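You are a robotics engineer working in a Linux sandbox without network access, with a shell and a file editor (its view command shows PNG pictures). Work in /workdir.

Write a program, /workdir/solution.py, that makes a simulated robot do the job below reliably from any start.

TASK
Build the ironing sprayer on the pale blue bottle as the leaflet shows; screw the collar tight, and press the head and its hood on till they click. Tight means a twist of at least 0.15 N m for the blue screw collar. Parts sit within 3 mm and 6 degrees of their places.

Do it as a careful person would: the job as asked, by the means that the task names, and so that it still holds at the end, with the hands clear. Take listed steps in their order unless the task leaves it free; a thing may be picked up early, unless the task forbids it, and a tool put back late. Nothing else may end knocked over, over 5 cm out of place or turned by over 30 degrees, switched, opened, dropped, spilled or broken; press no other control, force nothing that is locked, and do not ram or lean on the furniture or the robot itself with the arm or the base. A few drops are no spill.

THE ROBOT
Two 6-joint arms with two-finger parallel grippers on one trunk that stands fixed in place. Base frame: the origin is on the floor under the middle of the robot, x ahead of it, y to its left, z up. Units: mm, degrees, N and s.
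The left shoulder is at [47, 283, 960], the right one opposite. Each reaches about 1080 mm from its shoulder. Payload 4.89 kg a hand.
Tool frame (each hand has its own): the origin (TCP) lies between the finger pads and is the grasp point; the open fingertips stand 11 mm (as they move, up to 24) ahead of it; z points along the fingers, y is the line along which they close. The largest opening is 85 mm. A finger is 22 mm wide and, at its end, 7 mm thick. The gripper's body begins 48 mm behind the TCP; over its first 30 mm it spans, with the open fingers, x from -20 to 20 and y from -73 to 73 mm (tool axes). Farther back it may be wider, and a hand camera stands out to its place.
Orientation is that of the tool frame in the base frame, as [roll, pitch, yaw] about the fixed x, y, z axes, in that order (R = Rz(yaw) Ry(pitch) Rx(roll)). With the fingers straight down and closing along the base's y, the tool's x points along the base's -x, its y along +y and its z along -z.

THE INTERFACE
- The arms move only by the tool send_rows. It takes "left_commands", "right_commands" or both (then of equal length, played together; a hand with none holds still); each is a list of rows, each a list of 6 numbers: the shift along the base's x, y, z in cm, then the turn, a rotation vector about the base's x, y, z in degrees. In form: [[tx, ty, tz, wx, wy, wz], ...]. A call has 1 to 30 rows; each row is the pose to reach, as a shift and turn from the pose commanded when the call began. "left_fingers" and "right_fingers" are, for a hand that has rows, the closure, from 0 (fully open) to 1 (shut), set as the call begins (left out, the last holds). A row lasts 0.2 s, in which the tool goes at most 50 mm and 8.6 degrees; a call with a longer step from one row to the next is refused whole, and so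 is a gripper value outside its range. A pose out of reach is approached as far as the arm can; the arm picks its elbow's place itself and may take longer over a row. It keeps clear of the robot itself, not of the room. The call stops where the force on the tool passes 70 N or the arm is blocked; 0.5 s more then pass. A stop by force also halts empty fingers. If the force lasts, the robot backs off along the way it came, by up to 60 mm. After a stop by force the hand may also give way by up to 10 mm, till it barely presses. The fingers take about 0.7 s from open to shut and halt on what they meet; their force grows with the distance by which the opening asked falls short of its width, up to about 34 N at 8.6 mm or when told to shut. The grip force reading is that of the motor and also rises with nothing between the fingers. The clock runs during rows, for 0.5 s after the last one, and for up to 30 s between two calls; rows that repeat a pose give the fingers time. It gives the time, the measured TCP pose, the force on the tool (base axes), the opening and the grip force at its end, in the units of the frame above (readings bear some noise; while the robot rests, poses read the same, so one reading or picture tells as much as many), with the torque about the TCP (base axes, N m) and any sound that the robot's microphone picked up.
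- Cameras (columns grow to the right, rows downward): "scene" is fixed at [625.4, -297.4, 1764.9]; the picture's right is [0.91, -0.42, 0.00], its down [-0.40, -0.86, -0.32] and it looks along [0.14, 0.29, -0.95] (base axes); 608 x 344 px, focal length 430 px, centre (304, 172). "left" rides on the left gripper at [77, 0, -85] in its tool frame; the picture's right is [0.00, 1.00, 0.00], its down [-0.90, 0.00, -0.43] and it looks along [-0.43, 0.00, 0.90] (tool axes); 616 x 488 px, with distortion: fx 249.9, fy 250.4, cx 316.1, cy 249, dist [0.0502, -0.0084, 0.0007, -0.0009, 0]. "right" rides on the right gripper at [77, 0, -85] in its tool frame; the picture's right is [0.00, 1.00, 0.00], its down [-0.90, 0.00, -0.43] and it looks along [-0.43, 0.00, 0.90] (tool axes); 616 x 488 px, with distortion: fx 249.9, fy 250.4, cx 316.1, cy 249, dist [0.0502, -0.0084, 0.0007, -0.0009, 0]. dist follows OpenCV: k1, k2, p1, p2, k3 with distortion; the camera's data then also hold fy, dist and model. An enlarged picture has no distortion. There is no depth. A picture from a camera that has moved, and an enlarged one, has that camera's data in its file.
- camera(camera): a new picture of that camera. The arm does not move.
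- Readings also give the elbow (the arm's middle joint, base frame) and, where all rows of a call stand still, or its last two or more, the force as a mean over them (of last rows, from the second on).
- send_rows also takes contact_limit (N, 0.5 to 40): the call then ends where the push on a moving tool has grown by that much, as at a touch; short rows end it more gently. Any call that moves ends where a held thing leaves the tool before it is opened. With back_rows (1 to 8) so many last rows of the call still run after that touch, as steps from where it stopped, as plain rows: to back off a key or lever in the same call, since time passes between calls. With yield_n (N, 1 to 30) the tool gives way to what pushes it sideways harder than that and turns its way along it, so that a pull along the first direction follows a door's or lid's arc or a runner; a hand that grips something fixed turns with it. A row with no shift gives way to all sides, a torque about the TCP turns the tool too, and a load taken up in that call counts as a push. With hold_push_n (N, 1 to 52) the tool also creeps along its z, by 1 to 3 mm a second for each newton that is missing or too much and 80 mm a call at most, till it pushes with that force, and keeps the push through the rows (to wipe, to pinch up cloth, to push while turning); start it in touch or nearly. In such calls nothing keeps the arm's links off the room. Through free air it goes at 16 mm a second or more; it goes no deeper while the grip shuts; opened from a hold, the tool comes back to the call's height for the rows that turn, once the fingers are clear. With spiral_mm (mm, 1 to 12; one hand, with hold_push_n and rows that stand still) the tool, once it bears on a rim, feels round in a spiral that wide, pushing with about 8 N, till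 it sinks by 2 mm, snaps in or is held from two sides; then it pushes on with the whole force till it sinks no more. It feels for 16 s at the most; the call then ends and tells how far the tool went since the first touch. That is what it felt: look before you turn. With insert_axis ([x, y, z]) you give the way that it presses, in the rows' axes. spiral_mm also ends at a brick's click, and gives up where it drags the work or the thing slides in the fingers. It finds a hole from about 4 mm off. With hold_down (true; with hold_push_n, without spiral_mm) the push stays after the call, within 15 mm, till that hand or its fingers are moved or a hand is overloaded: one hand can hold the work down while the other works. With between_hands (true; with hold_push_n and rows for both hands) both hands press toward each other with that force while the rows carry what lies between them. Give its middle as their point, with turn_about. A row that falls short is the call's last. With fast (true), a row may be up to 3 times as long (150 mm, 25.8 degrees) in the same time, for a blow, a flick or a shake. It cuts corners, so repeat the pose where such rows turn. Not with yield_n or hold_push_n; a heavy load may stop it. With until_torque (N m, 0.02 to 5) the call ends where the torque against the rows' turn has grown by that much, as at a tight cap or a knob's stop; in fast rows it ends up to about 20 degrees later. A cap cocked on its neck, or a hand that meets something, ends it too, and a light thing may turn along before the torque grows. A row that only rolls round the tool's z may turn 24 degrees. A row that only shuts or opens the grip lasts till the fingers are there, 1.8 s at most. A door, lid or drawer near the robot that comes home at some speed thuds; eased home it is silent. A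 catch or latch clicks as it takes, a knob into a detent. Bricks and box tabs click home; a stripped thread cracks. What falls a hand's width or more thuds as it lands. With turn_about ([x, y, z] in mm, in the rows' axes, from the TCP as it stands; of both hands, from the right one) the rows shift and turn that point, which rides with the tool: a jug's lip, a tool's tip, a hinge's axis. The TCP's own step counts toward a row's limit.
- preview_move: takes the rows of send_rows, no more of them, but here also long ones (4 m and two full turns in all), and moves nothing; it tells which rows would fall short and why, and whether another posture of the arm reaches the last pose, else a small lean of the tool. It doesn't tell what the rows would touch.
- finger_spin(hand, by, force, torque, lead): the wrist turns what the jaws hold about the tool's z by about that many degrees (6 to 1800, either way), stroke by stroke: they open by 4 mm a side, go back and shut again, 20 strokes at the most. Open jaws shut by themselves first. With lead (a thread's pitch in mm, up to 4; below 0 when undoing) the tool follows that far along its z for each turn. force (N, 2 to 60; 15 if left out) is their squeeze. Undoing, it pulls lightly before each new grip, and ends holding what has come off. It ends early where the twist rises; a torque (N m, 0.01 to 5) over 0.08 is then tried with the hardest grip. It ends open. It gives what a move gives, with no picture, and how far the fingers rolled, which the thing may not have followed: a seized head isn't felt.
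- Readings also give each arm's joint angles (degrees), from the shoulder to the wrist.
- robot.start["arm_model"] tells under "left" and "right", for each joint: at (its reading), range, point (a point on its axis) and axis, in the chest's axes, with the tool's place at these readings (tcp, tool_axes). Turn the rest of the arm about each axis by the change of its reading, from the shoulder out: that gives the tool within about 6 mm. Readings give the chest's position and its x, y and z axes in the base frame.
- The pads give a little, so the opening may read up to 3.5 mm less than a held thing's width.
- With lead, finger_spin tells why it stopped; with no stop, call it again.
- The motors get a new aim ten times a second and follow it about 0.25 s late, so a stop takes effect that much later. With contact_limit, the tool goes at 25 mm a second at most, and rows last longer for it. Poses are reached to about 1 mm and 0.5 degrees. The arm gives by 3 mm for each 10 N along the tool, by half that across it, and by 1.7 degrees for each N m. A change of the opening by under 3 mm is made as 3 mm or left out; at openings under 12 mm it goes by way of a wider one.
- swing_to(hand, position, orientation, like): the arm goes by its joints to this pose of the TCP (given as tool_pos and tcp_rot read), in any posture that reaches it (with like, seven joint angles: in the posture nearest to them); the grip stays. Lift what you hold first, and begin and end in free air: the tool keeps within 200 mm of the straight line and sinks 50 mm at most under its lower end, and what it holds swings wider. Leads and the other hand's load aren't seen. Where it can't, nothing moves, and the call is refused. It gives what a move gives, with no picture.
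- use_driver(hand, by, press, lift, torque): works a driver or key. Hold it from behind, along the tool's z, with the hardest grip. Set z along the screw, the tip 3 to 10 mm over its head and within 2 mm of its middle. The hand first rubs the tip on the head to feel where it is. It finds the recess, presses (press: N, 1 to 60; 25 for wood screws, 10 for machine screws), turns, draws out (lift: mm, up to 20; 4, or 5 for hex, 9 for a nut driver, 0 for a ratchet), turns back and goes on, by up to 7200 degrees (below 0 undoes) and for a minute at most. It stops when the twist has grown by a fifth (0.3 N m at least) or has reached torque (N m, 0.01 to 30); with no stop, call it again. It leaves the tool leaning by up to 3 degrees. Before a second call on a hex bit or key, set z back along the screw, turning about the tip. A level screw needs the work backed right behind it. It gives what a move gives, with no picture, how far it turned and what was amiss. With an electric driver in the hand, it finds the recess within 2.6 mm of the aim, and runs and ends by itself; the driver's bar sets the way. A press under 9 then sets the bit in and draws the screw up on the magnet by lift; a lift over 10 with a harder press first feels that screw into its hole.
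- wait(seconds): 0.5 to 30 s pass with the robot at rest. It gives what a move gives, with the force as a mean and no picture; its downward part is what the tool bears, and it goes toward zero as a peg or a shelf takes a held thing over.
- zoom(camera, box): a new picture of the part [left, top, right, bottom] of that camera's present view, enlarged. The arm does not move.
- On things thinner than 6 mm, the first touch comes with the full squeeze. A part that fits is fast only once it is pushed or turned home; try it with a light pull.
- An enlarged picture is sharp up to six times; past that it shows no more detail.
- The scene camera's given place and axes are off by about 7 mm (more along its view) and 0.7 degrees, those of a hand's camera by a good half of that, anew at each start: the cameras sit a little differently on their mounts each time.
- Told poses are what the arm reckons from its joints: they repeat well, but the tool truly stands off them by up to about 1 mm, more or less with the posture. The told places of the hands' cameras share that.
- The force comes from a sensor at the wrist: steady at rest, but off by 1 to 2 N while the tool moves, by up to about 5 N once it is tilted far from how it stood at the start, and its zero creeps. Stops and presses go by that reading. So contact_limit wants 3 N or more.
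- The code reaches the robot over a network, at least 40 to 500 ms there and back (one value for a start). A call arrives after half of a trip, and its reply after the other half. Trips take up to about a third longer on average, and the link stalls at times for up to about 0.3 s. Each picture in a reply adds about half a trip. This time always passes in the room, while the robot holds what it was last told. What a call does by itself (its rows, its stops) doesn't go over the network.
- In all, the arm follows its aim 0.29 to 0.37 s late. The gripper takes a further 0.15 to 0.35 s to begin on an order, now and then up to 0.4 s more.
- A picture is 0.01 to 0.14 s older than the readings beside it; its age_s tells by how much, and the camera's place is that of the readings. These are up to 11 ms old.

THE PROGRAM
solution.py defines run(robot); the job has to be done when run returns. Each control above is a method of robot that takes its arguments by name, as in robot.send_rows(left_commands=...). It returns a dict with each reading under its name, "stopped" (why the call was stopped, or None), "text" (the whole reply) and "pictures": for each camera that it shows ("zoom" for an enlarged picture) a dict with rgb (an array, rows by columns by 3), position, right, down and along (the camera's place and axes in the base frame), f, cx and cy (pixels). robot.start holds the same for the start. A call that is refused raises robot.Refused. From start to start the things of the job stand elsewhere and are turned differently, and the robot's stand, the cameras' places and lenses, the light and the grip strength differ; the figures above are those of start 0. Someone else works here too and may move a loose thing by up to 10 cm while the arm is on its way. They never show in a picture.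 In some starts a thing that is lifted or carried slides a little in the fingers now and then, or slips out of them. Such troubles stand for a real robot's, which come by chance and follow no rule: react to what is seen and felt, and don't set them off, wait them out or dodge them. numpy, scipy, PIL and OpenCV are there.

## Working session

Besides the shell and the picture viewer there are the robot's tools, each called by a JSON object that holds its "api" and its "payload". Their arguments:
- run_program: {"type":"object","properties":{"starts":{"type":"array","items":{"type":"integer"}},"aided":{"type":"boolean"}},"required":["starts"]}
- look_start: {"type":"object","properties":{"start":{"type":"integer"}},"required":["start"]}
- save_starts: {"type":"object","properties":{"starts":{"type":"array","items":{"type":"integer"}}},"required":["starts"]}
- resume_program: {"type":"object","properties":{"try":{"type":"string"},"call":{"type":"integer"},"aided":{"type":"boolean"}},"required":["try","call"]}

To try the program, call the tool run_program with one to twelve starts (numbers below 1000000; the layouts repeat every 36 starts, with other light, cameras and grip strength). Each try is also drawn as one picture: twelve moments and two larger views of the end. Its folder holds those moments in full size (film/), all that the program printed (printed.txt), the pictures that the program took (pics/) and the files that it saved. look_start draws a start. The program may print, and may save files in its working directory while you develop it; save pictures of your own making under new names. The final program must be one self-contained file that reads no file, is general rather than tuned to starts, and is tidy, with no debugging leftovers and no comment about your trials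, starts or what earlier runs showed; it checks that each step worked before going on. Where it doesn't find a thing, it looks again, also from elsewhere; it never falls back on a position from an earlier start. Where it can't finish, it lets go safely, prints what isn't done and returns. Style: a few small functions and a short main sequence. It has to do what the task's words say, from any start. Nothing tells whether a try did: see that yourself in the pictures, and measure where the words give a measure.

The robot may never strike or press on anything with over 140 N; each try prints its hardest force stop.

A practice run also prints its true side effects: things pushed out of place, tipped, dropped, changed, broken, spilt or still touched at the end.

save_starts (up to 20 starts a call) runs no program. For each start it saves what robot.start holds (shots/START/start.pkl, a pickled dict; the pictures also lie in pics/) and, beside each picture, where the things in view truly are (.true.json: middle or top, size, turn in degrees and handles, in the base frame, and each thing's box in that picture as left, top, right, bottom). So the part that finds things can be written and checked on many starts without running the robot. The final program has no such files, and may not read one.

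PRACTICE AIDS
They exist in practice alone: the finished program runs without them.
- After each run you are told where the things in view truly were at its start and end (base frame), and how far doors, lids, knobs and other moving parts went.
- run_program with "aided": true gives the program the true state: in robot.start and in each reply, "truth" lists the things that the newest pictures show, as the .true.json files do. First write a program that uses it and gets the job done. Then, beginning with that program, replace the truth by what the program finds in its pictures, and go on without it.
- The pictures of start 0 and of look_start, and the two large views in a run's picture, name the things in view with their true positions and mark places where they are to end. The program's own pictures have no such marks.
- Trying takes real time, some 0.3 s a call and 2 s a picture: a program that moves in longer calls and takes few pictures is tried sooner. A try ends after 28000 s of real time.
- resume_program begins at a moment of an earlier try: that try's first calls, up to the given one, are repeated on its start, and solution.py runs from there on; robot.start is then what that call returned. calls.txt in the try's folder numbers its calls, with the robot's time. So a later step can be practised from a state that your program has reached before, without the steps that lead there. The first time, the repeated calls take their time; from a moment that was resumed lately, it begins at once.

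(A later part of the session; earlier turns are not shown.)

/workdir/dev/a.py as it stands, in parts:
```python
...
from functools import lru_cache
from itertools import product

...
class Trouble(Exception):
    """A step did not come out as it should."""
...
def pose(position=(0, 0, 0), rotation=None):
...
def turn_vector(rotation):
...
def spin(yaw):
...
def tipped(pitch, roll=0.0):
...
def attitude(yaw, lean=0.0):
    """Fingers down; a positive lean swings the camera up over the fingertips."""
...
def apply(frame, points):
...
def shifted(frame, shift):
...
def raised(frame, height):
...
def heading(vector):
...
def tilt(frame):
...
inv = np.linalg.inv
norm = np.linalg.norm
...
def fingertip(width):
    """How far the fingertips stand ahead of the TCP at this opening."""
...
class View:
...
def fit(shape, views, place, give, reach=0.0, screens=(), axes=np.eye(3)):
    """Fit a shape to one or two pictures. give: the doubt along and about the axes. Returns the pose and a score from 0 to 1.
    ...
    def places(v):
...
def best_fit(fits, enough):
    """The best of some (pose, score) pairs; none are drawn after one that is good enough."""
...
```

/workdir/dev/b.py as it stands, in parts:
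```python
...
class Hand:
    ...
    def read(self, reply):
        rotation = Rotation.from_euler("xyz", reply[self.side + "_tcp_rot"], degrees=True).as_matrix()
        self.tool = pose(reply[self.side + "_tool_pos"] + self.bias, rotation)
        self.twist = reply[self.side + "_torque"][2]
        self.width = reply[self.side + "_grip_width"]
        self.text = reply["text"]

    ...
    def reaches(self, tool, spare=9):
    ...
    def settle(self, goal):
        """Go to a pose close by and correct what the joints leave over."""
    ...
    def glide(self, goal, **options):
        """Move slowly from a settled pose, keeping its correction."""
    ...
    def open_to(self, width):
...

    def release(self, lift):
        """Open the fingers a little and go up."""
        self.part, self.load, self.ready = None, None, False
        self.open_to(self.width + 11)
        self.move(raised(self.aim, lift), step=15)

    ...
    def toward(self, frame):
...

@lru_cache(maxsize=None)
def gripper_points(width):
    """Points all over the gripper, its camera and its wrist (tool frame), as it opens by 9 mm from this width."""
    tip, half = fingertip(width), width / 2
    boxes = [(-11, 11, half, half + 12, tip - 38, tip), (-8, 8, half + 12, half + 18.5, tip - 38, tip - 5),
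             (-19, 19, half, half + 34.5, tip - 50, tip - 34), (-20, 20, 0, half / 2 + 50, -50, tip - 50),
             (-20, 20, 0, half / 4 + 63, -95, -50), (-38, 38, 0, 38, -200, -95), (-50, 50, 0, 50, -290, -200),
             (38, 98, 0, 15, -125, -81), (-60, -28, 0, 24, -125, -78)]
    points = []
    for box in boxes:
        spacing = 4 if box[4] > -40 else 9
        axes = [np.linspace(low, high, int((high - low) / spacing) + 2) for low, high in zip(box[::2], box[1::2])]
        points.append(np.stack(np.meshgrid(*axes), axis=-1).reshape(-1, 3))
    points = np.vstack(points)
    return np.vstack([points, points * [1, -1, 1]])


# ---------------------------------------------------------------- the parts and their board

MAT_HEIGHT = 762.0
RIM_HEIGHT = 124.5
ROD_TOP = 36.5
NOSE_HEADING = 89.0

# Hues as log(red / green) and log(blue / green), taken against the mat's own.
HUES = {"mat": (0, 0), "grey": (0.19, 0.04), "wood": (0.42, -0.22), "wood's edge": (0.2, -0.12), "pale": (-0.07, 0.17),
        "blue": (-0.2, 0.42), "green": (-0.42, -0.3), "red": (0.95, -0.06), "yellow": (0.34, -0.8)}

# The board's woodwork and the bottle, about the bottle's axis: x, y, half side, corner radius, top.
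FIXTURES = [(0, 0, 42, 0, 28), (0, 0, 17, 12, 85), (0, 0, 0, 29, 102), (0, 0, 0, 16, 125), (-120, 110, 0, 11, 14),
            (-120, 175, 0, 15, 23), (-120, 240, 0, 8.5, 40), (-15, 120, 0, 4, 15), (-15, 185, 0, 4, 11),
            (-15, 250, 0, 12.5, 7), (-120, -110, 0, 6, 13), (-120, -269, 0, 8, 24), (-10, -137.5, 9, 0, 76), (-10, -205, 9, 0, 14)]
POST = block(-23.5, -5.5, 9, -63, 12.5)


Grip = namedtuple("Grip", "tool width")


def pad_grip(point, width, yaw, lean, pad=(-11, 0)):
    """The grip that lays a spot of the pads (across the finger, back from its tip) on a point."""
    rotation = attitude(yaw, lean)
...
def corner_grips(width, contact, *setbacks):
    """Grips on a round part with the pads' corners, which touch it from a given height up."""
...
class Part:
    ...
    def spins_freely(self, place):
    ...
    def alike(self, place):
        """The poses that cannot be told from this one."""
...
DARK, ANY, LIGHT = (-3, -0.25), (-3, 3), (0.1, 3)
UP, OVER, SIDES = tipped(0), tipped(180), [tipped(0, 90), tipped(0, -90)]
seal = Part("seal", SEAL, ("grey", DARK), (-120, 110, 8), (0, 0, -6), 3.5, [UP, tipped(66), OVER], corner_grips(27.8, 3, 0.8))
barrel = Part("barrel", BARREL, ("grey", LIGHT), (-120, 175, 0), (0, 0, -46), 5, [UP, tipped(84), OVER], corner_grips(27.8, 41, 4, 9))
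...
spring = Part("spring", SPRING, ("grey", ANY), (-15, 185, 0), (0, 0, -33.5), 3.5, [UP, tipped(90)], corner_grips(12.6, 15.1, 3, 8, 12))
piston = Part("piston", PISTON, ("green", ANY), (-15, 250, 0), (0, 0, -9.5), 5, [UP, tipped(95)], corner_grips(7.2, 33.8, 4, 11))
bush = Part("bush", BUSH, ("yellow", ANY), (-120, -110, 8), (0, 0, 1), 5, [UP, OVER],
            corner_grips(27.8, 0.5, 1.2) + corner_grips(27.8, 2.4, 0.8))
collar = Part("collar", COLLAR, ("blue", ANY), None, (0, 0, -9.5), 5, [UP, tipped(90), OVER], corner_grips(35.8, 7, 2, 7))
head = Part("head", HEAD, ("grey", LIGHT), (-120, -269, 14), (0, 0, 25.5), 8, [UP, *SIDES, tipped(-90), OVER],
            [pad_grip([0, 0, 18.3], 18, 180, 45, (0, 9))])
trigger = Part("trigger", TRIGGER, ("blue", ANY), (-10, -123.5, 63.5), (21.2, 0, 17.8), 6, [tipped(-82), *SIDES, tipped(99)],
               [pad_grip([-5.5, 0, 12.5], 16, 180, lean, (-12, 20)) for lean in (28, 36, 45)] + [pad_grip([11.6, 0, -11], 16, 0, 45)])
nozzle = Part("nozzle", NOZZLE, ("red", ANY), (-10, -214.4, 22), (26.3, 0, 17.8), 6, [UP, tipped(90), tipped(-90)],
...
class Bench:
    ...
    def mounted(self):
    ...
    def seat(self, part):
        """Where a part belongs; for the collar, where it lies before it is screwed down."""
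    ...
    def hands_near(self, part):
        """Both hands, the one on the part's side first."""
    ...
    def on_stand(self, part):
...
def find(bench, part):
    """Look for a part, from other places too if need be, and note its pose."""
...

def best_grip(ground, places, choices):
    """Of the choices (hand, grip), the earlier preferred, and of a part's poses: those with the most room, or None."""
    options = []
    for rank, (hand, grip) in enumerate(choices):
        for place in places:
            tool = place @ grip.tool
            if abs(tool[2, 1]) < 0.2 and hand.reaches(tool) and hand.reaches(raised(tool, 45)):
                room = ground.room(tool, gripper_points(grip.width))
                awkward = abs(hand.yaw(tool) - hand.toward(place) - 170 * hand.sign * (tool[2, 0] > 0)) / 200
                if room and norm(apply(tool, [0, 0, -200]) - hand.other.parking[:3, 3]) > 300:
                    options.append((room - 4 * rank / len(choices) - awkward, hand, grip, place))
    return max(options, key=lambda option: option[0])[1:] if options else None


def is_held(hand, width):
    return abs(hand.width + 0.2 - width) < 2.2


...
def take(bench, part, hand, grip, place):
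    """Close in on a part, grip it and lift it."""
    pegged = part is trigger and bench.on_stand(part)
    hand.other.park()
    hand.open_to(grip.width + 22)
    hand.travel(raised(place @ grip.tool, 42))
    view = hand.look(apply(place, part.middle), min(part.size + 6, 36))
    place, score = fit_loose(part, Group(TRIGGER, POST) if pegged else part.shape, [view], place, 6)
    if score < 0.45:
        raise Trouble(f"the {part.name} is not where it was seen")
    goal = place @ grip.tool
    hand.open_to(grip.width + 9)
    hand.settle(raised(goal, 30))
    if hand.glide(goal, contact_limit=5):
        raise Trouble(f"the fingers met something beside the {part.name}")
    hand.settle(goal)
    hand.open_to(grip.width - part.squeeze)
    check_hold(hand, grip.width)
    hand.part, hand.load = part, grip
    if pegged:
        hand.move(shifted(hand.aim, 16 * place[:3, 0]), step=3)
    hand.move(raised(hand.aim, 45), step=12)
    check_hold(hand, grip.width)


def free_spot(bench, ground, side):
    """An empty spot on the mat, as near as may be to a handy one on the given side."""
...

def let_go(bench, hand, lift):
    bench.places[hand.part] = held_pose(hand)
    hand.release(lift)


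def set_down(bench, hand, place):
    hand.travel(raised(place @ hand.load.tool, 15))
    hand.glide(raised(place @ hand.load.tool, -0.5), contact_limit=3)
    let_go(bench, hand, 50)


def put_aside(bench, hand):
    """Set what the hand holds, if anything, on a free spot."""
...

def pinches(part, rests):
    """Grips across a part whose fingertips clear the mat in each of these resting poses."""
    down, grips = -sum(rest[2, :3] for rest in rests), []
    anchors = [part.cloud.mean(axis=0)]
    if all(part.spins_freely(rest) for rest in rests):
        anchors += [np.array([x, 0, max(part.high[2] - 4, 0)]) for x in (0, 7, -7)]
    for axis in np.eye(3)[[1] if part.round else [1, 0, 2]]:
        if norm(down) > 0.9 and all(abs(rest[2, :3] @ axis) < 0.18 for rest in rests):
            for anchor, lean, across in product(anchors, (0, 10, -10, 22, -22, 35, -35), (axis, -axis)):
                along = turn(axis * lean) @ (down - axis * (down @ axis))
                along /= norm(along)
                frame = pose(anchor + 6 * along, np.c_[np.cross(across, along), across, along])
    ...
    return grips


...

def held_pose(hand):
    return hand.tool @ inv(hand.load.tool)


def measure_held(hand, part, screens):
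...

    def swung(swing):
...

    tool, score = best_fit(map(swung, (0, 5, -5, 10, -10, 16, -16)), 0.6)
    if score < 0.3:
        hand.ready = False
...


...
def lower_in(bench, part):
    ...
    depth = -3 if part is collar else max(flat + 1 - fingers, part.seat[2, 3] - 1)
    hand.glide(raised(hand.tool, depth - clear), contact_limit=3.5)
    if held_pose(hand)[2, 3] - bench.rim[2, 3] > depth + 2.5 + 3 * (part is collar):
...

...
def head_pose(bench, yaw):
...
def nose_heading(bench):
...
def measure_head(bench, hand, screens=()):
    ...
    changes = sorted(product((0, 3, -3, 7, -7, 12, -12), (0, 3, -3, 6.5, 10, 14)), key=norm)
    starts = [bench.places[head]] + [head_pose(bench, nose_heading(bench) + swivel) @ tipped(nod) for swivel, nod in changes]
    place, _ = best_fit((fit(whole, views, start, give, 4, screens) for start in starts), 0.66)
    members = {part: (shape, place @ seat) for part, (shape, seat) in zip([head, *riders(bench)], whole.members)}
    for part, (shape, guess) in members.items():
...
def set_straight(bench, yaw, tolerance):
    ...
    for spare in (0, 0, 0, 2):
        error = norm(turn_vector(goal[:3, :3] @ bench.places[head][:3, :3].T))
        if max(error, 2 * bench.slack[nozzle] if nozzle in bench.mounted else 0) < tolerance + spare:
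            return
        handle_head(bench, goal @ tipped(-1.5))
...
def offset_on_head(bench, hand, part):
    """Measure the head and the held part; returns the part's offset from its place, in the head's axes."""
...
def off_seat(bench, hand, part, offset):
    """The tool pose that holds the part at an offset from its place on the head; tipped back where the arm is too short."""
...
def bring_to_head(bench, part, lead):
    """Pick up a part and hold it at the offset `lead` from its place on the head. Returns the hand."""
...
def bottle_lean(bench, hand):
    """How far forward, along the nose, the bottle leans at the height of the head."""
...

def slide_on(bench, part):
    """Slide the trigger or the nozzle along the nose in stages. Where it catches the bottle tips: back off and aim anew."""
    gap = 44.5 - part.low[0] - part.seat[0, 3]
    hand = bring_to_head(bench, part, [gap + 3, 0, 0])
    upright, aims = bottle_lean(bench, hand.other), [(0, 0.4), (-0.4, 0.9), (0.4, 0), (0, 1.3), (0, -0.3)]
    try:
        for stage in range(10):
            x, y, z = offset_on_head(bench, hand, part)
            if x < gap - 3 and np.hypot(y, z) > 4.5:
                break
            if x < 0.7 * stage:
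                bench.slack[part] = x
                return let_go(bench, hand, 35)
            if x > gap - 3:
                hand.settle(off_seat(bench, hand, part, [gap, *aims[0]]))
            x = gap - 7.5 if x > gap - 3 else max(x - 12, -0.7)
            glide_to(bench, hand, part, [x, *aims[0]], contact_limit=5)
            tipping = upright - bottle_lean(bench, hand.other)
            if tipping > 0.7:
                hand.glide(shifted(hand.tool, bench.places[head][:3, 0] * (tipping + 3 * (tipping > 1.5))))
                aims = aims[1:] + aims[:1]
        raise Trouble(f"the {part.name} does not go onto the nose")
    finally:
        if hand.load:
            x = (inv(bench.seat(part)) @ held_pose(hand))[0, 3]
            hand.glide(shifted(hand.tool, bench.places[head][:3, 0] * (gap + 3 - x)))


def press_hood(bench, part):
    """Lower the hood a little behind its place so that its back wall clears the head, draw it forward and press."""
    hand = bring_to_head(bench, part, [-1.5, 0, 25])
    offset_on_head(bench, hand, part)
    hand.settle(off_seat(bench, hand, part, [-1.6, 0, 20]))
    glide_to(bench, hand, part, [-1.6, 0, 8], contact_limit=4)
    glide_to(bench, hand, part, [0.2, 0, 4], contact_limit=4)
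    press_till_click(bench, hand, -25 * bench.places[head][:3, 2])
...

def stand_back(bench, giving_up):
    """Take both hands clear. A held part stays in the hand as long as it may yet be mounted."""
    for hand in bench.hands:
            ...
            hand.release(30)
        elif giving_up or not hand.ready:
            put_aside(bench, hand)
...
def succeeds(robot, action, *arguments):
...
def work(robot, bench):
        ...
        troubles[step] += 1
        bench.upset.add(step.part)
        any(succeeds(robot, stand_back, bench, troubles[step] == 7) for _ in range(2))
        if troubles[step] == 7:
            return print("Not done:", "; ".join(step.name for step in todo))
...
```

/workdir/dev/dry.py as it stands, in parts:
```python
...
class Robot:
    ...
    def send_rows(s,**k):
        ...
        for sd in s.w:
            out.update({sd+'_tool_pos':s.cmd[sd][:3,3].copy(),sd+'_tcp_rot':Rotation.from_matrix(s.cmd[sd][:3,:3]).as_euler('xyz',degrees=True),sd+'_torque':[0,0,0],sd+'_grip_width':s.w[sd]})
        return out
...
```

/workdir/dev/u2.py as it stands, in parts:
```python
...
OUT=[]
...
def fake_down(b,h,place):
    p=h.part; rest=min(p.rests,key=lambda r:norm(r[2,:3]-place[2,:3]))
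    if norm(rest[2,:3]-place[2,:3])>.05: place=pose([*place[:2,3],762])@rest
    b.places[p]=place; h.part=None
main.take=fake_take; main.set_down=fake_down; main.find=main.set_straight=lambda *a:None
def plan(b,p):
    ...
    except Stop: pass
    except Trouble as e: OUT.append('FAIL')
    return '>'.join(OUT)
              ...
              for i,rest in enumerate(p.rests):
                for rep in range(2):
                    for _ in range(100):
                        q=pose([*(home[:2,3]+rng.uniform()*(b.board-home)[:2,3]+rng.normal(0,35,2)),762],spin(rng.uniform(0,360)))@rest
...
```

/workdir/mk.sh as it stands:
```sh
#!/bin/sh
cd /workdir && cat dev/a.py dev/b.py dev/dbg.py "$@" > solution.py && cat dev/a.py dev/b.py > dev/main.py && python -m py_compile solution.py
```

```bash
cd /workdir && python - <<'E'
b=open('dev/b.py').read()
def rep(old,new,n=1):
    global b
    assert b.count(old)==n,(b.count(old),old)
    b=b.replace(old,new)
rep("RIM_HEIGHT = 124.5","RIM_HEIGHT = 125.0")
rep("""        self.twist = reply[self.side + "_torque"][2]
        self.width = reply[self.side + "_grip_width"]
""","""        self.width, self.squeeze = reply[self.side + "_grip_width"], reply[self.side + "_grasp_force"]
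""")
rep("    return abs(hand.width + 0.2 - width) < 2.2","    return hand.squeeze > 2.5 and abs(hand.width + 0.2 - width) < 3.5")
rep("lean, (-12, 20))","lean, (-12.3, 20))")
rep("""    hand.settle(raised(goal, 30))
    if hand.glide""","""    hand.settle(raised(goal, 30))
    bench.upset.add(part)
    if hand.glide""")
rep("""        bench.upset.add(step.part)
""","""        if troubles[step] > 1:
            bench.upset.add(step.part)
""")
rep("""    tool, score = best_fit(map(swung, (0, 5, -5, 10, -10, 16, -16)), 0.6)
""","""    swings = sorted(np.arange(-7, 8) * 90 / part.size, key=abs)
    tool, score = best_fit((swung(swing) for swing in swings if abs(swing) < 18), 0.8)
""")
rep("depth - clear), contact_limit=3.5)","depth - clear), contact_limit=7 if part is tube else 3.5)")
rep("""    starts = [bench.places[head]] + [head_pose(bench, nose_heading(bench) + swivel) @ tipped(nod) for swivel, nod in changes]
    place, _ = best_fit((fit(whole, views, start, give, 4, screens) for start in starts), 0.66)
""","""    starts = [(bench.places[head], 4)] + [(head_pose(bench, nose_heading(bench) + swivel) @ tipped(nod), 10) for swivel, nod in changes]
    place, _ = best_fit((fit(whole, views, start, give, reach, screens) for start, reach in starts), 0.66)
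""")
rep("""        error = norm(turn_vector(goal[:3, :3] @ bench.places[head][:3, :3].T))
        if max(error, 2 * bench.slack[nozzle] if nozzle in bench.mounted else 0) < tolerance + spare:
""","""        error, loose = inv(goal) @ bench.places[head], bench.slack[nozzle] if nozzle in bench.mounted else 0
        if max(norm(turn_vector(error[:3, :3])), norm(error[:2, 3]) - 0.5, 2 * loose) < tolerance + spare:
""")
old=b[b.index("def slide_on(bench, part):"):b.index("def press_hood(")]
new='''def slide_on(bench, part):
    """Slide the trigger or the nozzle along the nose in stages. Where it catches the bottle tips: back off and aim anew.
    Once the part is on the nose, the head gives way about its foot and takes on the part's attitude."""
    gap = 44.5 - part.low[0] - part.seat[0, 3]
    hand = bring_to_head(bench, part, [gap + 3, 0, 0])
    foot, upright = (bench.places[head] @ inv(head.seat))[:3, 3], bottle_lean(bench, hand.other)
    aims, wanted = cycle([(0, 0.4), (-0.4, 0.9), (0.4, 0), (0, 1.3), (0, -0.3)]), -np.inf
    try:
        for stage in range(12):
            x, y, z = offset_on_head(bench, hand, part)
            if x < gap - 6 and np.hypot(y, z) > 4.5:
                break
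            if x < 0.5 * stage:
                bench.slack[part] = x
                return let_go(bench, hand, 35)
            if x > wanted + 2.5:
                aim = next(aims)
            if x > gap - 6:
                hand.settle(off_seat(bench, hand, part, [gap, *aim]))
                x, wanted, track = gap, gap - 9, bench.seat(part)
            else:
                wanted, track = max(x - 10, -0.7), pose(foot, held_pose(hand)[:3, :3]) @ head.seat @ part.seat
            _, y, z = (inv(track) @ held_pose(hand))[:3, 3]
            hand.glide(shifted(hand.tool, track[:3, :3] @ [wanted - x, aim[0] - y, aim[1] - z]), contact_limit=5)
            tipping = upright - bottle_lean(bench, hand.other)
            if tipping > 0.7:
                hand.glide(shifted(hand.tool, track[:3, 0] * (tipping + 3 * (tipping > 1.5))))
        raise Trouble(f"the {part.name} does not go onto the nose")
    finally:
        if hand.load:
            x = (inv(bench.seat(part)) @ held_pose(hand))[0, 3]
            hand.glide(shifted(hand.tool, bench.places[head][:3, 0] * (gap + 3 - x)))


'''
rep(old,new)
open('dev/b.py','w').write(b)
a=open('dev/a.py').read()
a=a.replace("from itertools import product","from itertools import cycle, product")
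open('dev/a.py','w').write(a)
d=open('dev/dry.py').read()
d=d.replace("sd+'_torque':[0,0,0],","sd+'_grasp_force':9,")
open('dev/dry.py','w').write(d)
E
grep -n twist dev/b.py; ./mk.sh; time python dev/u2.py all 0 12
```

```text
752:    """Turn the collar stroke by stroke until a slow stroke meets well over the twist asked for."""
0 seal: [0]L1w28l45r5 [0]L0w28l35r5 [1]FAIL [1]FAIL [2]Lpw22l10r8>Lpw28l0r8>Lpw28l0r8>Lpw28l0r8>FAIL [2]Lpw22l10r8>Lpw28l0r8>Lpw28l0r8>Lpw28l0r8>FAIL 27s
0 barrel: [0]L0w28l35r8 [0]L0w28l35r8 [1]R1w28l39r8 [1]L1w28l39r8 [2]Lpw18l58r5>L1w28l39r8 [2]Lpw18l58r5>L1w28l39r8 3s
0 dip tube: [0]FAIL [0]Lpw6l0r8>L4w13l42r8 1s
0 ball: [0]L4w9l45r5 [0]L4w9l45r8 1s
0 spring: [0]R0w13l35r8 [0]L0w13l35r8 [1]Rpw12l0r2>R7w13l45r8 [1]Lpw12l22r5>L7w13l45r8 3s
0 piston: [0]L0w7l35r8 [0]L0w7l35r8 [1]FAIL [1]Lpw13l0r3>Lpw13l0r8>Lpw13l0r8>Lpw13l0r8>FAIL 5s
0 bush: [0]R3w28l35r8 [0]R4w28l45r8 [1]Rpw18l10r8>Rpw28l0r8>Rpw28l0r8>Rpw28l0r8>FAIL [1]Rpw18l10r8>Rpw28l0r8>Rpw28l0r8>Rpw28l0r8>FAIL 19s
0 collar: [0]R0w36l35r8 [0]R2w36l22r8 [1]R4w36l45r5 [1]R1w36l45r8 [2]Rpw36l55r8>R1w36l45r8 [2]Rpw36l55r8>R1w36l45r8 2s
0 head: [0]R0w18l45r1 [0]Rpw62l10r5>R0w18l45r8 [1]Lpw62l35r8>Rpw62l35r8>R0w18l45r8 [1]FAIL [2]Rpw27l0r8>Rpw62l0r8>Rpw62l0r8>Rpw62l0r8>FAIL [2]Rpw27l10r8>Rpw62l0r8>Rpw62l0r8>Rpw62l0r8>FAIL [3]Rpw18l45r8>R0w18l45r8 [3]Rpw18l0r8>Rpw27l45r8>Rpw62l35r3>R0w18l45r8 [4]Rpw18l23r5>Rpw27l35r8>Rpw62l0r8>Rpw62l45r8>FAIL [4]Rpw62l35r8>Rpw62l35r8>R0w18l45r8 15s
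0 trigger: [0]Rpw16l10r8>L3w16l37r8 [0]Rpw16l0r8>L3w16l37r8 [1]Rpw10l35r8>Lpw10l0r8>Lpw10l0r8>Lpw10l0r8>FAIL [1]Rpw10l22r2>Lpw10l0r8>Lpw10l0r8>Lpw10l0r8>FAIL [2]Rpw54l0r8>Lpw10l0r8>Lpw10l0r8>Lpw10l0r8>FAIL [2]Rpw10l22r1>Lpw10l0r8>Lpw10l0r8>Lpw10l0r8>FAIL [3]FAIL [3]Rpw16l0r8>Lpw16l0r8>Lpw16l0r8>Lpw16l0r8>FAIL 34s
0 nozzle: [0]Rpw16l0r5>R0w16l45r8 [0]Rpw19l10r8>R0w16l45r8 [1]Rpw16l22r5>Rpw16l45r8>R0w16l45r8 [1]Rpw16l35r5>R0w16l45r8 [2]Rpw16l45r8>R0w16l45r8 [2]Rpw16l45r5>R0w16l45r8 3s
0 hood: [0]R0w25l45r5 [0]Rpw25l0r8>R0w25l45r8 [1]Rpw41l35r8>R0w25l45r8 [1]Rpw41l45r8>R0w25l45r8 [2]Rpw23l0r8>Rpw41l45r8>R0w25l45r8 [2]Rpw41l45r8>R0w25l45r8 [3]Rpw23l45r8>Rpw41l45r8>R0w25l45r8 [3]Rpw25l35r3>R0w25l45r8 [4]Rpw25l45r5>R0w25l45r8 [4]Rpw25l45r8>R0w25l45r8 [5]Rpw41l45r8>Rpw41l0r8>Rpw41l0r8>Rpw41l0r8>FAIL [5]Rpw41l45r8>Rpw41l0r8>Rpw41l0r8>Rpw41l0r8>FAIL 14s
12 seal: [0]L0w28l35r5 [0]L0w28l35r8 [1]Lpw28l23r5>L0w28l35r8 [1]Lpw28l11r8>R0w28l35r8 [2]Lpw28l0r8>Lpw28l0r8>Lpw28l0r8>Lpw28l0r8>FAIL [2]Lpw28l0r8>Lpw28l0r8>Lpw28l0r8>Lpw28l0r8>FAIL 26s
12 barrel: [0]L0w28l35r8 [0]L0w28l35r8 [1]FAIL [1]Lpw18l35r5>L1w28l39r8 [2]Lpw18l48r8>L1w28l39r8 [2]Rpw18l48r3>R1w28l39r8 4s
12 dip tube: [0]L4w13l42r8 [0]Lpw6l0r5>L4w13l42r8 1s
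12 ball: [0]Lpw7l10r2>L3w9l35r8 [0]Lpw7l22r3>L3w9l35r8 6s
12 spring: [0]R0w13l35r8 [0]L7w13l45r1 [1]FAIL [1]L7w13l45r5 2s
12 piston: [0]R0w7l35r8 [0]R0w7l35r8 [1]FAIL [1]Rpw13l10r8>Rpw13l10r8>Rpw13l10r8>Rpw13l10r8>FAIL 5s
12 bush: [0]Rpw27l22r3>R3w28l35r8 [0]R3w28l35r8 [1]Rpw18l10r8>Rpw28l0r8>Rpw28l0r8>Rpw28l0r8>FAIL [1]Lpw27l10r8>Rpw28l0r8>Rpw28l0r8>Rpw28l0r8>FAIL 30s
12 collar: [0]R0w36l35r8 [0]R0w36l35r8 [1]FAIL [1]R1w36l45r8 [2]Rpw36l55r8>R1w36l45r8 [2]Rpw36l45r8>R1w36l45r8 5s
12 head: [0]R0w18l45r8 [0]Rpw18l0r8>R0w18l45r5 [1]Rpw27l0r8>Rpw62l45r8>R0w18l45r8 [1]Rpw27l0r8>Rpw62l45r8>R0w18l45r8 [2]Rpw61l45r8>Rpw62l45r8>Rpw62l35r8>R0w18l45r5 [2]Rpw62l0r5>Rpw62l0r8>Rpw62l0r8>Rpw62l0r8>FAIL [3]Rpw18l45r8>R0w18l45r8 [3]Rpw27l67r1>Rpw62l45r8>R0w18l45r5 [4]Rpw62l45r8>Rpw62l35r8>R0w18l45r5 [4]Rpw62l35r8>Rpw62l45r8>R0w18l45r5 14s
12 trigger: [0]FAIL [0]FAIL [1]FAIL [1]Lpw54l10r2>Lpw10l0r8>Lpw10l0r8>Lpw10l0r8>FAIL [2]Lpw54l10r8>Lpw10l0r8>Lpw10l0r8>Lpw10l0r8>FAIL [2]FAIL [3]FAIL [3]FAIL 19s
12 nozzle: [0]Rpw16l10r8>R1w16l52r8 [0]FAIL [1]Rpw16l45r8>R1w16l52r8 [1]FAIL [2]Rpw16l45r2>R1w16l52r8 [2]FAIL 5s
12 hood: [0]R0w25l45r5 [0]Rpw25l0r8>R0w25l45r8 [1]Rpw41l45r8>R0w25l45r8 [1]Rpw41l45r3>R0w25l45r8 [2]Rpw41l0r8>Rpw41l0r8>Rpw41l0r8>Rpw41l0r8>FAIL [2]Rpw41l45r8>R0w25l45r8 [3]R0w25l45r8 [3]Rpw25l22r5>R0w25l45r8 [4]Rpw23l45r8>Rpw41l45r8>R0w25l45r8 [4]FAIL [5]Rpw25l23r3>Lpw25l35r8>R0w25l45r8 [5]Lpw41l10r8>Rpw41l35r8>Lpw41l35r8>R0w25l45r8 16s
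real	4m21.448s
user	4m21.942s
sys	0m0.263s
```

```bash
cd /workdir && python - <<'E'
b=open('dev/b.py').read()
def rep(old,new,n=1):
    global b
    assert b.count(old)==n,(b.count(old),old)
    b=b.replace(old,new)
def between(a,c): return b[b.index(a):b.index(c)]
rep(between("def best_grip(","def is_held("),'''Option = namedtuple("Option", "merit room hand grip place")


def grip_options(ground, places, choices):
    """Of the choices (hand, grip), the earlier preferred, and of a part's poses: those within reach and with room."""
    for (rank, (hand, grip)), place in product(enumerate(choices), places):
        tool = place @ grip.tool
        if abs(tool[2, 1]) < 0.2 and hand.reaches(tool) and hand.reaches(raised(tool, 45)):
            room = ground.room(tool, gripper_points(grip.width))
            if room and norm(apply(tool, [0, 0, -200]) - hand.other.parking[:3, 3]) > 300:
                awkward = abs(hand.yaw(tool) - hand.toward(place) - 170 * hand.sign * (tool[2, 0] > 0)) / 200
                yield Option(room - 4 * rank / len(choices) - awkward, room, hand, grip, place)


def by_merit(options):
    return sorted(options, key=lambda option: -option[0])


''')
rep(between("def pinches(","def held_pose("),'''@lru_cache(maxsize=None)
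def pinches(part, rest):
    """Grips that can be lowered onto a part lying in the rest of this number; the firm and upright ones first."""
    cloud, grips = apply(part.rests[rest], part.cloud), []
    swept = np.vstack([cloud - [0, 0, lift] for lift in (0, 6, 12, 20, 30)])
    middle, size = cloud.mean(axis=0), np.ptp(cloud, axis=0)
    heights = {1.5, 4.2, max(4.2, size[2] / 2 - 4), max(4.2, size[2] - 9)}
    yaws = range(0, 360, 180 if part.spins_freely(part.rests[rest]) else 90)
    for yaw, lean, shift, height in product(yaws, (0, 8, -8, 20, -20, 35, -35, 46, -46, 56), (0, 0.3, -0.3), heights):
        tip = pose(middle + shift * size * spin(yaw)[:, 0], attitude(yaw, lean)) @ pose([np.clip(lean / 4, -9, 9), 0, 0])
        tip = raised(tip, height - apply(tip, [[11, 0, 0], [-11, 0, 0]])[:, 2].min())
        x, y, z = apply(inv(tip), swept).T
        inset = np.minimum(11 - abs(x), -z)
        held, passed = y[:len(cloud)][inset[:len(cloud)] > 1.8], y[inset > -1]
        if len(held) > 60 and np.ptp(passed) - 1.3 < np.ptp(held) < 72 and z[abs(x) < 22].min() > -44:
            width = round(np.ptp(held) + 0.6)
            tool = tip @ pose([0, (held.min() + held.max()) / 2, -fingertip(width)])
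            grips.append((min(len(held) / len(cloud), 0.5) - abs(lean) / 150, Grip(inv(part.rests[rest]) @ tool, width)))
    return [grip for _, grip in by_merit(grips)]


def drop(grip, rest):
    """How far above a resting pose the part has to be let go for the gripper to clear the mat."""
    return max(0, 1.4 - apply(rest @ grip.tool, gripper_points(grip.width))[:, 2].min())


def tippings(bench, part, start, end):
    """The choices (hand, grip) that take a part from the rest of one number to that of another."""
    grips = [grip for grip in pinches(part, start) if drop(grip, part.rests[start]) == 0 and drop(grip, part.rests[end]) < 9]
    return list(product(bench.hands_near(part), sorted(grips, key=lambda grip: drop(grip, part.rests[end]))))


def reposition(bench, part, working):
    """Set a part down in the open, tipped and turned toward a pose in which one of the working grips can take it."""
    ground, start, moves = bench.ground(part), bench.places[part], []
    now = int(np.argmin([norm(rest[2, :3] - start[2, :3]) for rest in part.rests]))
    spot = free_spot(bench, ground, 0 if part is trigger else 200 * working[0][0].sign)
    for number, rest in enumerate(part.rests[:now + 1]):
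        goals = [pose(rotation=spin(yaw)) @ rest for yaw in range(0, 360, 12)]
        goals = [spot @ shifted(goal, apply(goal, part.middle) * [-1, -1, 0]) for goal in goals]
        onward = working + next(filter(None, (tippings(bench, part, number, better) for better in range(number))), [])
        handy = [any(grip_options(ground, [goal], onward)) for goal in goals]
        margins = np.sum([np.roll(handy, k) for k in range(-2, 3)], axis=0)
        for lift in by_merit(grip_options(ground, part.alike(start)[::2], tippings(bench, part, now, number)))[:16]:
            fall = drop(lift.grip, rest)
            merit = lift.merit + 11 * (number < now) - number - fall / 3
            moves += [(merit + margin + put.merit / 3, lift, put.place) for goal, margin in zip(goals, margins)
                      for put in grip_options(ground, [raised(goal, fall)], [(lift.hand, lift.grip)])]
    if not moves:
        raise Trouble(f"there is no room to grip the {part.name}")
    _, lift, goal = by_merit(moves)[0]
    take(bench, part, lift.hand, lift.grip, lift.place)
    set_down(bench, lift.hand, goal)


def pick(bench, part, working):
    """Find a part and take it in one of the working grips, given as (hand, grip). Returns the hand."""
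    for hand in bench.hands:
        if hand.part is part and hand.ready:
            return hand
        put_aside(bench, hand)
    for _ in range(7):
        find(bench, part)
        for option in by_merit(grip_options(bench.ground(part), part.alike(bench.places[part]), working)):
            if option.room > 1 or bench.on_stand(part):
                take(bench, part, option.hand, option.grip, option.place)
                option.hand.ready = True
                return option.hand
        reposition(bench, part, working)
    raise Trouble(f"the {part.name} cannot be gripped")


''')
rep('''    def release(self, lift):
        """Open the fingers a little and go up."""
        self.part, self.load, self.ready = None, None, False
        self.open_to(self.width + 11)''','''    def release(self, lift, wider=11):
        """Open the fingers a little and go up."""
        self.part, self.load, self.ready = None, None, False
        self.open_to(self.width + wider)''')
rep('''def let_go(bench, hand, lift):
    bench.places[hand.part] = held_pose(hand)
    hand.release(lift)''','''def let_go(bench, hand, lift, wider=11):
    bench.places[hand.part] = held_pose(hand)
    hand.release(lift, wider)''')
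rep("    let_go(bench, hand, 50)","    let_go(bench, hand, 60, 24)")
rep("3.5, [UP, tipped(66), OVER],","3.5, [UP, tipped(66), ON_EDGE, OVER],")
rep("5, [UP, OVER],\n","5, [UP, ON_EDGE, OVER],\n")
rep("UP, OVER, SIDES = tipped(0), tipped(180), [","UP, ON_EDGE, OVER, SIDES = tipped(0), tipped(78), tipped(180), [")
rep("[tipped(-82), *SIDES, tipped(99)]","[tipped(-82), OVER, *SIDES, tipped(99)]")
rep("[UP, tipped(95)], corner_grips(7.2, 33.8, 4, 11))","[UP, tipped(95)],\n              corner_grips(7.2, 33.8, 4, 11) + [pad_grip([2, 0, 41], 7.2, 180, 53, (11, 0))])")
rep("succeeds(robot, stand_back, bench, troubles[step] == 7)","succeeds(robot, stand_back, bench, troubles[step] % 3 == 0)")
rep("        if troubles[step] == 7:","        if troubles[step] == 9:")
rep('''def stand_back(bench, giving_up):
    """Take both hands clear. A held part stays in the hand as long as it may yet be mounted."""''','''def stand_back(bench, empty_handed):
    """Take both hands clear. Unless they are to be empty, a part that is held well stays in the hand."""''')
rep("elif giving_up or not","elif empty_handed or not")
open('dev/b.py','w').write(b)
u=open('dev/u2.py').read()
u=u.replace("""    if norm(rest[2,:3]-place[2,:3])>.05: place=pose([*place[:2,3],762])@rest
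""","""    fall=place[2,3]-762-rest[2,3]
    if fall>.5: OUT[-1]+=f'd{fall:.0f}'
    OUT[-1]+=f'@{[k for k,r in enumerate(p.rests) if r is rest][0]}'
    place=raised(place,-fall)
    if p in(seal,bush) and 70<tilt(rest)<85: place=pose([*place[:2,3],762])@p.rests[0]
""")
u=u.replace("""                for rep in range(2):
""","""                for rep in range(0 if p in(seal,bush) and 70<tilt(rest)<85 else 2):
""")
open('dev/u2.py','w').write(u)
E
./mk.sh; (python dev/u2.py all 0 > /tmp/u0.txt 2>&1 &  timeout 560 python dev/u2.py all 12 > /tmp/u12.txt 2>&1; wait) ; cat /tmp/u0.txt /tmp/u12.txt
```

```text
0 seal: [0]L1w28l45r5 [0]L0w28l35r5 [1]Lpw9l20r8@1>Lpw28l0r8d6@0>L0w28l35r8 [1]Lpw9l20r8@1>Lpw28l8r8d3@0>L0w28l35r8 [3]Lpw20l35r8d4@2>L0w28l35r8 [3]Lpw20l35r8d4@2>L0w28l35r8 11s
0 barrel: [0]L0w28l35r8 [0]L0w28l35r8 [1]R1w28l39r8 [1]L1w28l39r8 [2]Lpw18l46r8@1>Lpw28l8r8@0>L0w28l35r8 [2]Lpw18l46r8@1>Lpw28l8r8@0>L0w28l35r8 18s
0 dip tube: [0]Lpw13l20r5@0>L4w13l42r8 [0]Lpw13l8r8@0>L4w13l42r8 2s
0 ball: [0]L4w9l45r5 [0]L4w9l45r8 1s
0 spring: [0]R0w13l35r8 [0]L0w13l35r8 [1]Rpw12l0r2@1>Rpw12l20r8d8@0>R0w13l35r8 [1]Lpw12l20r8@1>L7w13l45r5 5s
0 piston: [0]L0w7l35r8 [0]L0w7l35r8 [1]Rpw13l8r2@1>Rpw7l20r8d7@0>R0w7l35r8 [1]Lpw13l8r8@1>L6w7l42r2 4s
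0 bush: [0]R3w28l35r8 [0]R4w28l45r8 [2]Rpw13l0r8@2>Rpw13l0r8@2>Rpw13l0r8@2>Rpw13l0r8@2>Rpw13l0r8@2>Rpw13l0r8@2>Rpw13l0r8@2>FAIL [2]Rpw13l8r8@2>Rpw13l0r8@2>Rpw13l0r8@2>Rpw13l0r8@2>Rpw13l0r8@2>Rpw13l0r8@2>Rpw13l0r8@2>FAIL 19s
0 collar: [0]R0w36l35r8 [0]R2w36l22r8 [1]R4w36l45r5 [1]R1w36l45r8 [2]Rpw36l20r8@1>Rpw36l35r1@0>R0w36l35r8 [2]Rpw36l20r8@1>Rpw36l35r1@0>R0w36l35r8 20s
0 head: [0]Rpw62l0r8@0>R0w18l45r8 [0]Rpw18l0r8@0>R0w18l45r3 [1]FAIL [1]Rpw27l20r8@1>Rpw61l35r2d2@0>R0w18l45r8 [2]Rpw61l35r5d8@0>R0w18l45r5 [2]Rpw27l8r8@2>Rpw61l20r8d6@0>R0w18l45r8 [3]Rpw18l46r8@0>R0w18l45r5 [3]Rpw18l0r8@3>Rpw27l46r8d1@1>Rpw62l35r3@0>R0w18l45r8 [4]Rpw18l35r8@3>Rpw27l46r8d1@2>Rpw62l46r8@0>R0w18l45r3 [4]Rpw62l35r8d3@1>Rpw62l35r8@0>R0w18l45r8 26s
0 trigger: [0]Rpw13l8r8@0>L3w16l37r8 [0]Rpw16l0r8@0>L3w16l37r8 [1]Rpw16l8r8@1>Lpw16l56r8d2@0>L3w16l37r8 [1]Rpw16l20r8@1>Lpw16l56r8d2@0>L3w16l37r8 [2]Rpw11l20r5@1>Lpw16l46r8d4@0>L3w16l37r8 [2]Rpw54l0r8@2>Lpw11l20r8@1>Lpw16l46r8d4@0>L3w16l37r8 [3]Rpw54l0r1@3>Lpw54l56r5d8@0>L3w16l37r8 [3]Rpw10l0r3@3>Lpw54l56r8d8@0>L3w16l37r8 [4]Rpw16l20r5@1>Lpw16l56r8d2@0>L3w16l37r8 [4]FAIL 20s
0 nozzle: [0]FAIL [0]R0w16l45r5 [1]Rpw16l56r5@0>R0w16l45r8 [1]Rpw16l0r8@1>Rpw16l46r8d3@0>R0w16l45r8 [2]Rpw16l56r8@0>R0w16l45r8 [2]Rpw16l46r8d3@0>R0w16l45r8 12s
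0 hood: [0]R0w25l45r5 [0]Rpw25l0r8@0>R0w25l45r5 [1]Rpw41l35r8@0>R0w25l45r8 [1]Rpw41l35r8@0>R0w25l45r8 [2]Rpw41l35r8@0>R0w25l45r8 [2]Rpw41l35r8@0>R0w25l45r8 [3]Rpw23l35r8@1>Rpw41l35r8@0>R0w25l45r8 [3]Rpw23l35r8@1>Rpw41l35r8@0>R0w25l45r8 [4]Rpw25l46r8@0>R0w25l45r8 [4]Rpw23l35r8@2>Rpw41l35r8@0>R0w25l45r8 [5]Rpw25l20r3d7@3>Rpw23l35r8@1>Rpw41l35r8@0>R0w25l45r8 [5]Rpw25l20r5d6@4>Rpw23l35r8@1>Rpw41l35r8@0>R0w25l45r8 48s
12 seal: [0]Lpw28l20r2@0>L0w28l35r8 [0]L2w28l22r8 [1]L1w28l21r5 [1]Lpw17l0r1@1>L1w28l21r8 [3]Lpw20l35r3d4@2>L0w28l35r8 [3]Lpw20l35r3d4@2>L0w28l35r8 9s
12 barrel: [0]L0w28l35r8 [0]L0w28l35r8 [1]Lpw28l8r8@0>L0w28l35r8 [1]Lpw28l20r1@0>L0w28l35r8 [2]Lpw18l46r8@1>Lpw17l20r8d2@0>L0w28l35r8 [2]Lpw18l35r8@1>Lpw17l20r8d2@0>L0w28l35r8 17s
12 dip tube: [0]Lpw13l8r8@0>L4w13l42r8 [0]Lpw6l8r8@0>L4w13l42r8 2s
12 ball: [0]L4w9l45r8 [0]R3w9l35r5 1s
12 spring: [0]L4w13l45r8 [0]L7w13l45r5 [1]Lpw12l35r2d6@0>L0w13l35r8 [1]Lpw12l0r3@1>R7w13l45r8 3s
12 piston: [0]L0w7l35r8 [0]R0w7l35r8 [1]Rpw13l46r8@1>Rpw7l35r8@0>R0w7l35r8 [1]L6w7l42r8 3s
12 bush: [0]R3w28l35r8 [0]R3w28l35r8 [2]Rpw13l8r8@2>Rpw13l0r8@2>Rpw13l0r8@2>Rpw13l0r8@2>Rpw13l0r8@2>Rpw13l0r8@2>Rpw13l0r8@2>FAIL [2]Rpw13l0r8@2>Rpw13l0r8@2>Rpw13l0r8@2>Rpw13l0r8@2>Rpw13l0r8@2>Rpw13l0r8@2>Rpw13l0r8@2>FAIL 19s
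12 collar: [0]R1w36l45r8 [0]R0w36l35r8 [1]Rpw21l8r8@1>R1w36l45r8 [1]L1w36l45r8 [2]Rpw36l20r8@1>L1w36l45r8 [2]Rpw36l20r8@1>L1w36l45r8 23s
12 head: [0]Rpw62l46r8@0>R0w18l45r8 [0]Rpw18l0r8@0>R0w18l45r8 [1]Rpw62l20r8@1>Lpw62l20r5d6@0>R0w18l45r8 [1]Rpw27l20r8@1>Rpw62l46r8@0>R0w18l45r8 [2]Rpw62l46r8@0>R0w18l45r8 [2]Rpw27l0r8@2>Rpw62l46r8@0>R0w18l45r8 [3]Lpw18l35r8@0>R0w18l45r8 [3]Rpw18l46r8@0>R0w18l45r8 [4]Rpw18l35r8@3>Rpw27l56r8@1>Rpw62l46r8@0>R0w18l45r8 [4]Rpw61l46r8d1@1>Rpw62l35r8@0>R0w18l45r8 25s
12 trigger: [0]Rpw55l8r8@0>L3w16l37r8 [0]Lpw16l0r8@0>L3w16l37r8 [1]Rpw13l35r2@1>Lpw16l56r8d2@0>L3w16l37r8 [1]Lpw13l0r8@1>Lpw16l46r8d4@0>L3w16l37r8 [2]Rpw9l35r8@1>Lpw16l46r8d4@0>L3w16l37r8 [2]FAIL [3]FAIL [3]FAIL [4]FAIL [4]FAIL 12s
12 nozzle: [0]Lpw19l0r5@0>R1w16l52r3 [0]Lpw19l20r8@0>R1w16l52r3 [1]FAIL [1]FAIL [2]FAIL [2]FAIL 6s
12 hood: [0]Lpw25l0r3@0>R0w25l45r8 [0]R0w25l45r8 [1]Rpw23l35r8@1>Rpw41l46r8@0>R0w25l45r8 [1]Rpw41l8r8@1>Lpw41l35r8@0>R0w25l45r8 [2]Rpw41l35r8@0>R0w25l45r8 [2]Rpw41l35r8@0>R0w25l45r8 [3]R0w25l45r8 [3]Lpw25l8r5@3>R0w25l45r8 [4]Rpw25l35r8@0>R0w25l45r8 [4]Rpw23l35r8@1>Rpw41l35r8@0>R0w25l45r5 [5]Rpw41l35r8@1>Rpw41l35r8@0>R0w25l45r5 [5]Rpw41l35r8@2>Rpw41l35r8@0>R0w25l45r8 30s
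```

```bash
cd /workdir && python - <<'E'
b=open('dev/b.py').read()
def rep(old,new,n=1):
    global b
    assert b.count(old)==n,(b.count(old),old)
    b=b.replace(old,new)
rep("heights = {1.5, 4.2, max(4.2, size[2] / 2 - 4), max(4.2, size[2] - 9)}","heights = {1.5, 4.3, max(4.3, size[2] / 2 - 4), max(4.3, size[2] - 9)}")
rep("""(0, 0.3, -0.3), heights):
        tip = pose(middle + shift * size * spin(yaw)[:, 0], attitude(yaw, lean)) @ pose([np.clip(lean / 4, -9, 9), 0, 0])
""","""(0, 1, -1), heights):
        spot = middle + shift * np.maximum(0.3 * size, 8) * spin(yaw)[:, 0]
        tip = pose(spot, attitude(yaw, lean)) @ pose([np.clip(lean / 3.5, -11, 11), 0, 0])
""")
rep("""inset[:len(cloud)] > 1.8], y[inset > -1]
        if len(held) > 60 and np.ptp(passed) - 1.3 <""","""inset[:len(cloud)] > 1.5], y[inset > -0.7]
        if len(held) > 20 and np.ptp(passed) - 0.8 <""")
rep("""        onward = working + next(filter(None, (tippings(bench, part, number, better) for better in range(number))), [])
        handy = [any(grip_options(ground, [goal], onward)) for goal in goals]
        margins""","""        for onward in (working, *(tippings(bench, part, number, better) for better in range(number))):
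            handy = [any(option.room > 3 for option in grip_options(ground, [goal], onward)) for goal in goals]
            if any(handy):
                break
        progress = 13 if onward is working else (12 - number) * (number < now)
        margins""")
rep("merit = lift.merit + 11 * (number < now) - number - fall / 3","merit = progress + lift.merit - 9 * (lift.room < 3) - fall / 2")
open('dev/b.py','w').write(b)
u=open('dev/u2.py').read()
u=u.replace("OUT.append('FAIL')","OUT.append('FAIL'+str((inv(b.board)@b.places[p]@pose(p.middle))[:2,3].round().astype(int).tolist()).replace(' ','')+f'y{heading(b.places[p][:3,1] if abs(b.places[p][2,1])<.5 else b.places[p][:3,0]):.0f}')")
open('dev/u2.py','w').write(u)
E
./mk.sh; (python dev/u2.py all 0 > /tmp/u0.txt 2>&1 &  timeout 560 python dev/u2.py all 12 > /tmp/u12.txt 2>&1; wait) ; cat /tmp/u0.txt /tmp/u12.txt | sed 's/r8//g; s/pw/p/g'
```

```text
0 seal: [0]L1w28l45r5 [0]L0w28l35r5 [1]Lp8l35@1>L1w28l21r5 [1]Lp9l20@1>L1w28l21 [3]Lp22l35d5@2>L0w28l35 [3]Lp22l56r5d4@2>L0w28l35 9s
0 barrel: [0]L0w28l35 [0]L0w28l35 [1]R1w28l39 [1]L1w28l39 [2]Lp17l46d1@1>L1w28l39 [2]Lp18l46@1>L1w28l39 19s
0 dip tube: [0]Lp13l8r3@0>L4w13l42 [0]Lp13l8@0>L4w13l42 2s
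0 ball: [0]L4w9l45r5 [0]L4w9l45 1s
0 spring: [0]R0w13l35 [0]L0w13l35 [1]Rp12l0r2@1>R7w13l45 [1]Lp12l20@1>L7w13l45 4s
0 piston: [0]L0w7l35 [0]L0w7l35 [1]Rp13l8r1@1>R6w7l42 [1]Lp13l8@1>L6w7l42 3s
0 bush: [0]R3w28l35 [0]R4w28l45 [2]Rp13l0@2>Rp13l0@2>Rp13l0@2>Rp13l0@2>Rp13l0@2>Rp13l0@2>Rp13l0@2>FAIL[-165,-345]y-78 [2]Rp13l8@2>Rp13l0@2>Rp13l0@2>Rp13l0@2>Rp13l0@2>Rp13l0@2>Rp13l0@2>FAIL[-165,-345]y-78 24s
0 collar: [0]R0w36l35 [0]R2w36l22 [1]R4w36l45r5 [1]R1w36l45 [2]Rp36l46@1>R1w36l45 [2]Rp36l46@1>R1w36l45 14s
0 head: [0]Rp62l0@0>R0w18l45 [0]Rp18l0@0>R0w18l45 [1]FAIL[-78,86]y41 [1]Rp27l20@1>Rp62l46@0>R0w18l45 [2]Rp62l35r5d9@0>R0w18l45 [2]Rp27l8@2>Rp62l35@0>R0w18l45 [3]Rp18l46@0>R0w18l45 [3]Rp18l35d2@2>Rp61l35d3@0>Rp18l0@0>R0w18l45 [4]Rp18l35@3>Rp27l46@2>Rp62l56@0>R0w18l45r3 [4]Rp35l46@2>Rp27l0@2>Rp62l35@0>R0w18l45 28s
0 trigger: [0]Rp13l8@0>L3w16l37 [0]Rp16l0@0>L3w16l37 [1]Rp16l20@1>Lp16l56@0>L3w16l37 [1]Rp16l20@1>Lp16l46d3@0>L3w16l37 [2]Rp10l56r5@2>Lp10l35@1>Lp16l56@0>L3w16l37 [2]Rp54l0@2>Lp10l35@1>Lp16l56@0>L3w16l37 [3]Rp54l0r2@3>Lp54l56d7@0>L3w16l37 [3]Rp10l0r3@3>Lp54l56d7@0>L3w16l37 [4]Rp16l20r5@1>Lp16l46d3@0>L3w16l37 [4]FAIL[64,-14]y-15 21s
0 nozzle: [0]FAIL[-24,-57]y-44 [0]R0w16l45r5 [1]Rp16l56r5@0>R0w16l45 [1]Rp16l0@1>Rp16l46d1@0>R0w16l45 [2]Rp16l56@0>R0w16l45 [2]Rp16l46d1@0>R0w16l45 11s
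0 hood: [0]R0w25l45r5 [0]Rp25l0@0>R0w25l45r5 [1]Rp41l35@0>R0w25l45 [1]Rp41l35@0>R0w25l45 [2]Rp41l35@0>R0w25l45 [2]Rp41l35@0>R0w25l45 [3]Rp25l0@3>R0w25l45 [3]Rp25l0@3>R0w25l45 [4]Rp25l35@0>R0w25l45 [4]Rp23l35@2>Rp41l35@0>R0w25l45 [5]Rp25l20r3d8@3>R0w25l45 [5]Rp25l20r5d7@4>Rp23l35@1>Rp41l35@0>R0w25l45 32s
12 seal: [0]Lp28l20r1@0>L0w28l35 [0]L2w28l22 [1]L1w28l21r5 [1]Lp17l0r1@1>L1w28l21 [3]Lp22l35r3d5@2>L0w28l35 [3]Lp22l35r5d5@2>L0w28l35 13s
12 barrel: [0]L0w28l35 [0]L0w28l35 [1]Lp28l0@1>L1w28l39 [1]Lp28l20r1@0>L0w28l35 [2]Lp18l56@1>Lp54l0@1>L1w28l39 [2]Lp18l46@1>L1w28l39 19s
12 dip tube: [0]Lp13l8@0>L4w13l42 [0]Lp6l8@0>L4w13l42 2s
12 ball: [0]L4w9l45 [0]R3w9l35r5 1s
12 spring: [0]L4w13l45 [0]L7w13l45r5 [1]Lp12l0@1>L7w13l45 [1]Lp12l0r3@1>R7w13l45 3s
12 piston: [0]L0w7l35 [0]R0w7l35 [1]Rp13l56@1>L6w7l42 [1]L6w7l42 2s
12 bush: [0]R3w28l35 [0]R3w28l35 [2]Rp13l8@2>Rp13l0@2>Rp13l0@2>Rp13l0@2>Rp13l0@2>Rp13l0@2>Rp13l0@2>FAIL[-165,-345]y-66 [2]Rp13l0@2>Rp13l0@2>Rp13l0@2>Rp13l0@2>Rp13l0@2>Rp13l0@2>Rp13l0@2>FAIL[-165,-345]y-66 27s
12 collar: [0]R1w36l45 [0]R0w36l35 [1]Rp21l8@1>R1w36l45 [1]L1w36l45 [2]Rp36l35@1>L1w36l45 [2]Rp36l35@1>L1w36l45 17s
12 head: [0]Rp62l20@0>R0w18l45 [0]Rp18l0@0>R0w18l45 [1]Rp62l20@1>Lp62l35@0>R0w18l45 [1]Rp27l20@1>Rp62l35@0>R0w18l45 [2]Rp61l46@0>R0w18l45 [2]Rp27l0@2>Rp61l46@0>R0w18l45 [3]Lp18l35@0>R0w18l45 [3]Rp18l35@0>R0w18l45 [4]Rp18l35@3>Rp27l46@1>Rp62l35@0>R0w18l45 [4]Rp61l46@1>Rp62l35@0>R0w18l45 24s
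12 trigger: [0]Rp55l8@0>L3w16l37 [0]Lp16l0@0>L3w16l37 [1]Rp13l35r3@1>Lp16l56@0>L3w16l37 [1]Rp13l20@1>Lp16l56@0>L3w16l37 [2]Rp9l35@1>Lp16l46d3@0>L3w16l37 [2]FAIL[-7,-62]y-91 [3]FAIL[14,-173]y-27 [3]FAIL[26,-65]y44 [4]FAIL[-28,-69]y71 [4]FAIL[32,-113]y-159 12s
12 nozzle: [0]Lp19l0r5@0>R1w16l52 [0]Lp19l20@0>R1w16l52 [1]FAIL[16,-93]y-12 [1]FAIL[23,-155]y147 [2]FAIL[1,-65]y-175 [2]FAIL[59,-59]y-15 6s
12 hood: [0]Lp25l0r3@0>R0w25l45 [0]R0w25l45 [1]Rp23l35@1>Rp41l46@0>R0w25l45 [1]Rp41l8@1>Lp41l35@0>R0w25l45 [2]Rp41l35@0>R0w25l45 [2]Rp41l35@0>R0w25l45 [3]R0w25l45 [3]Lp25l8r5@3>R0w25l45 [4]Rp25l35@0>R0w25l45 [4]Rp23l35@1>Rp41l35@0>R0w25l45r5 [5]Rp41l35@1>Rp41l35@0>R0w25l45r5 [5]Rp41l35@2>Rp41l35@0>R0w25l45 29s
```

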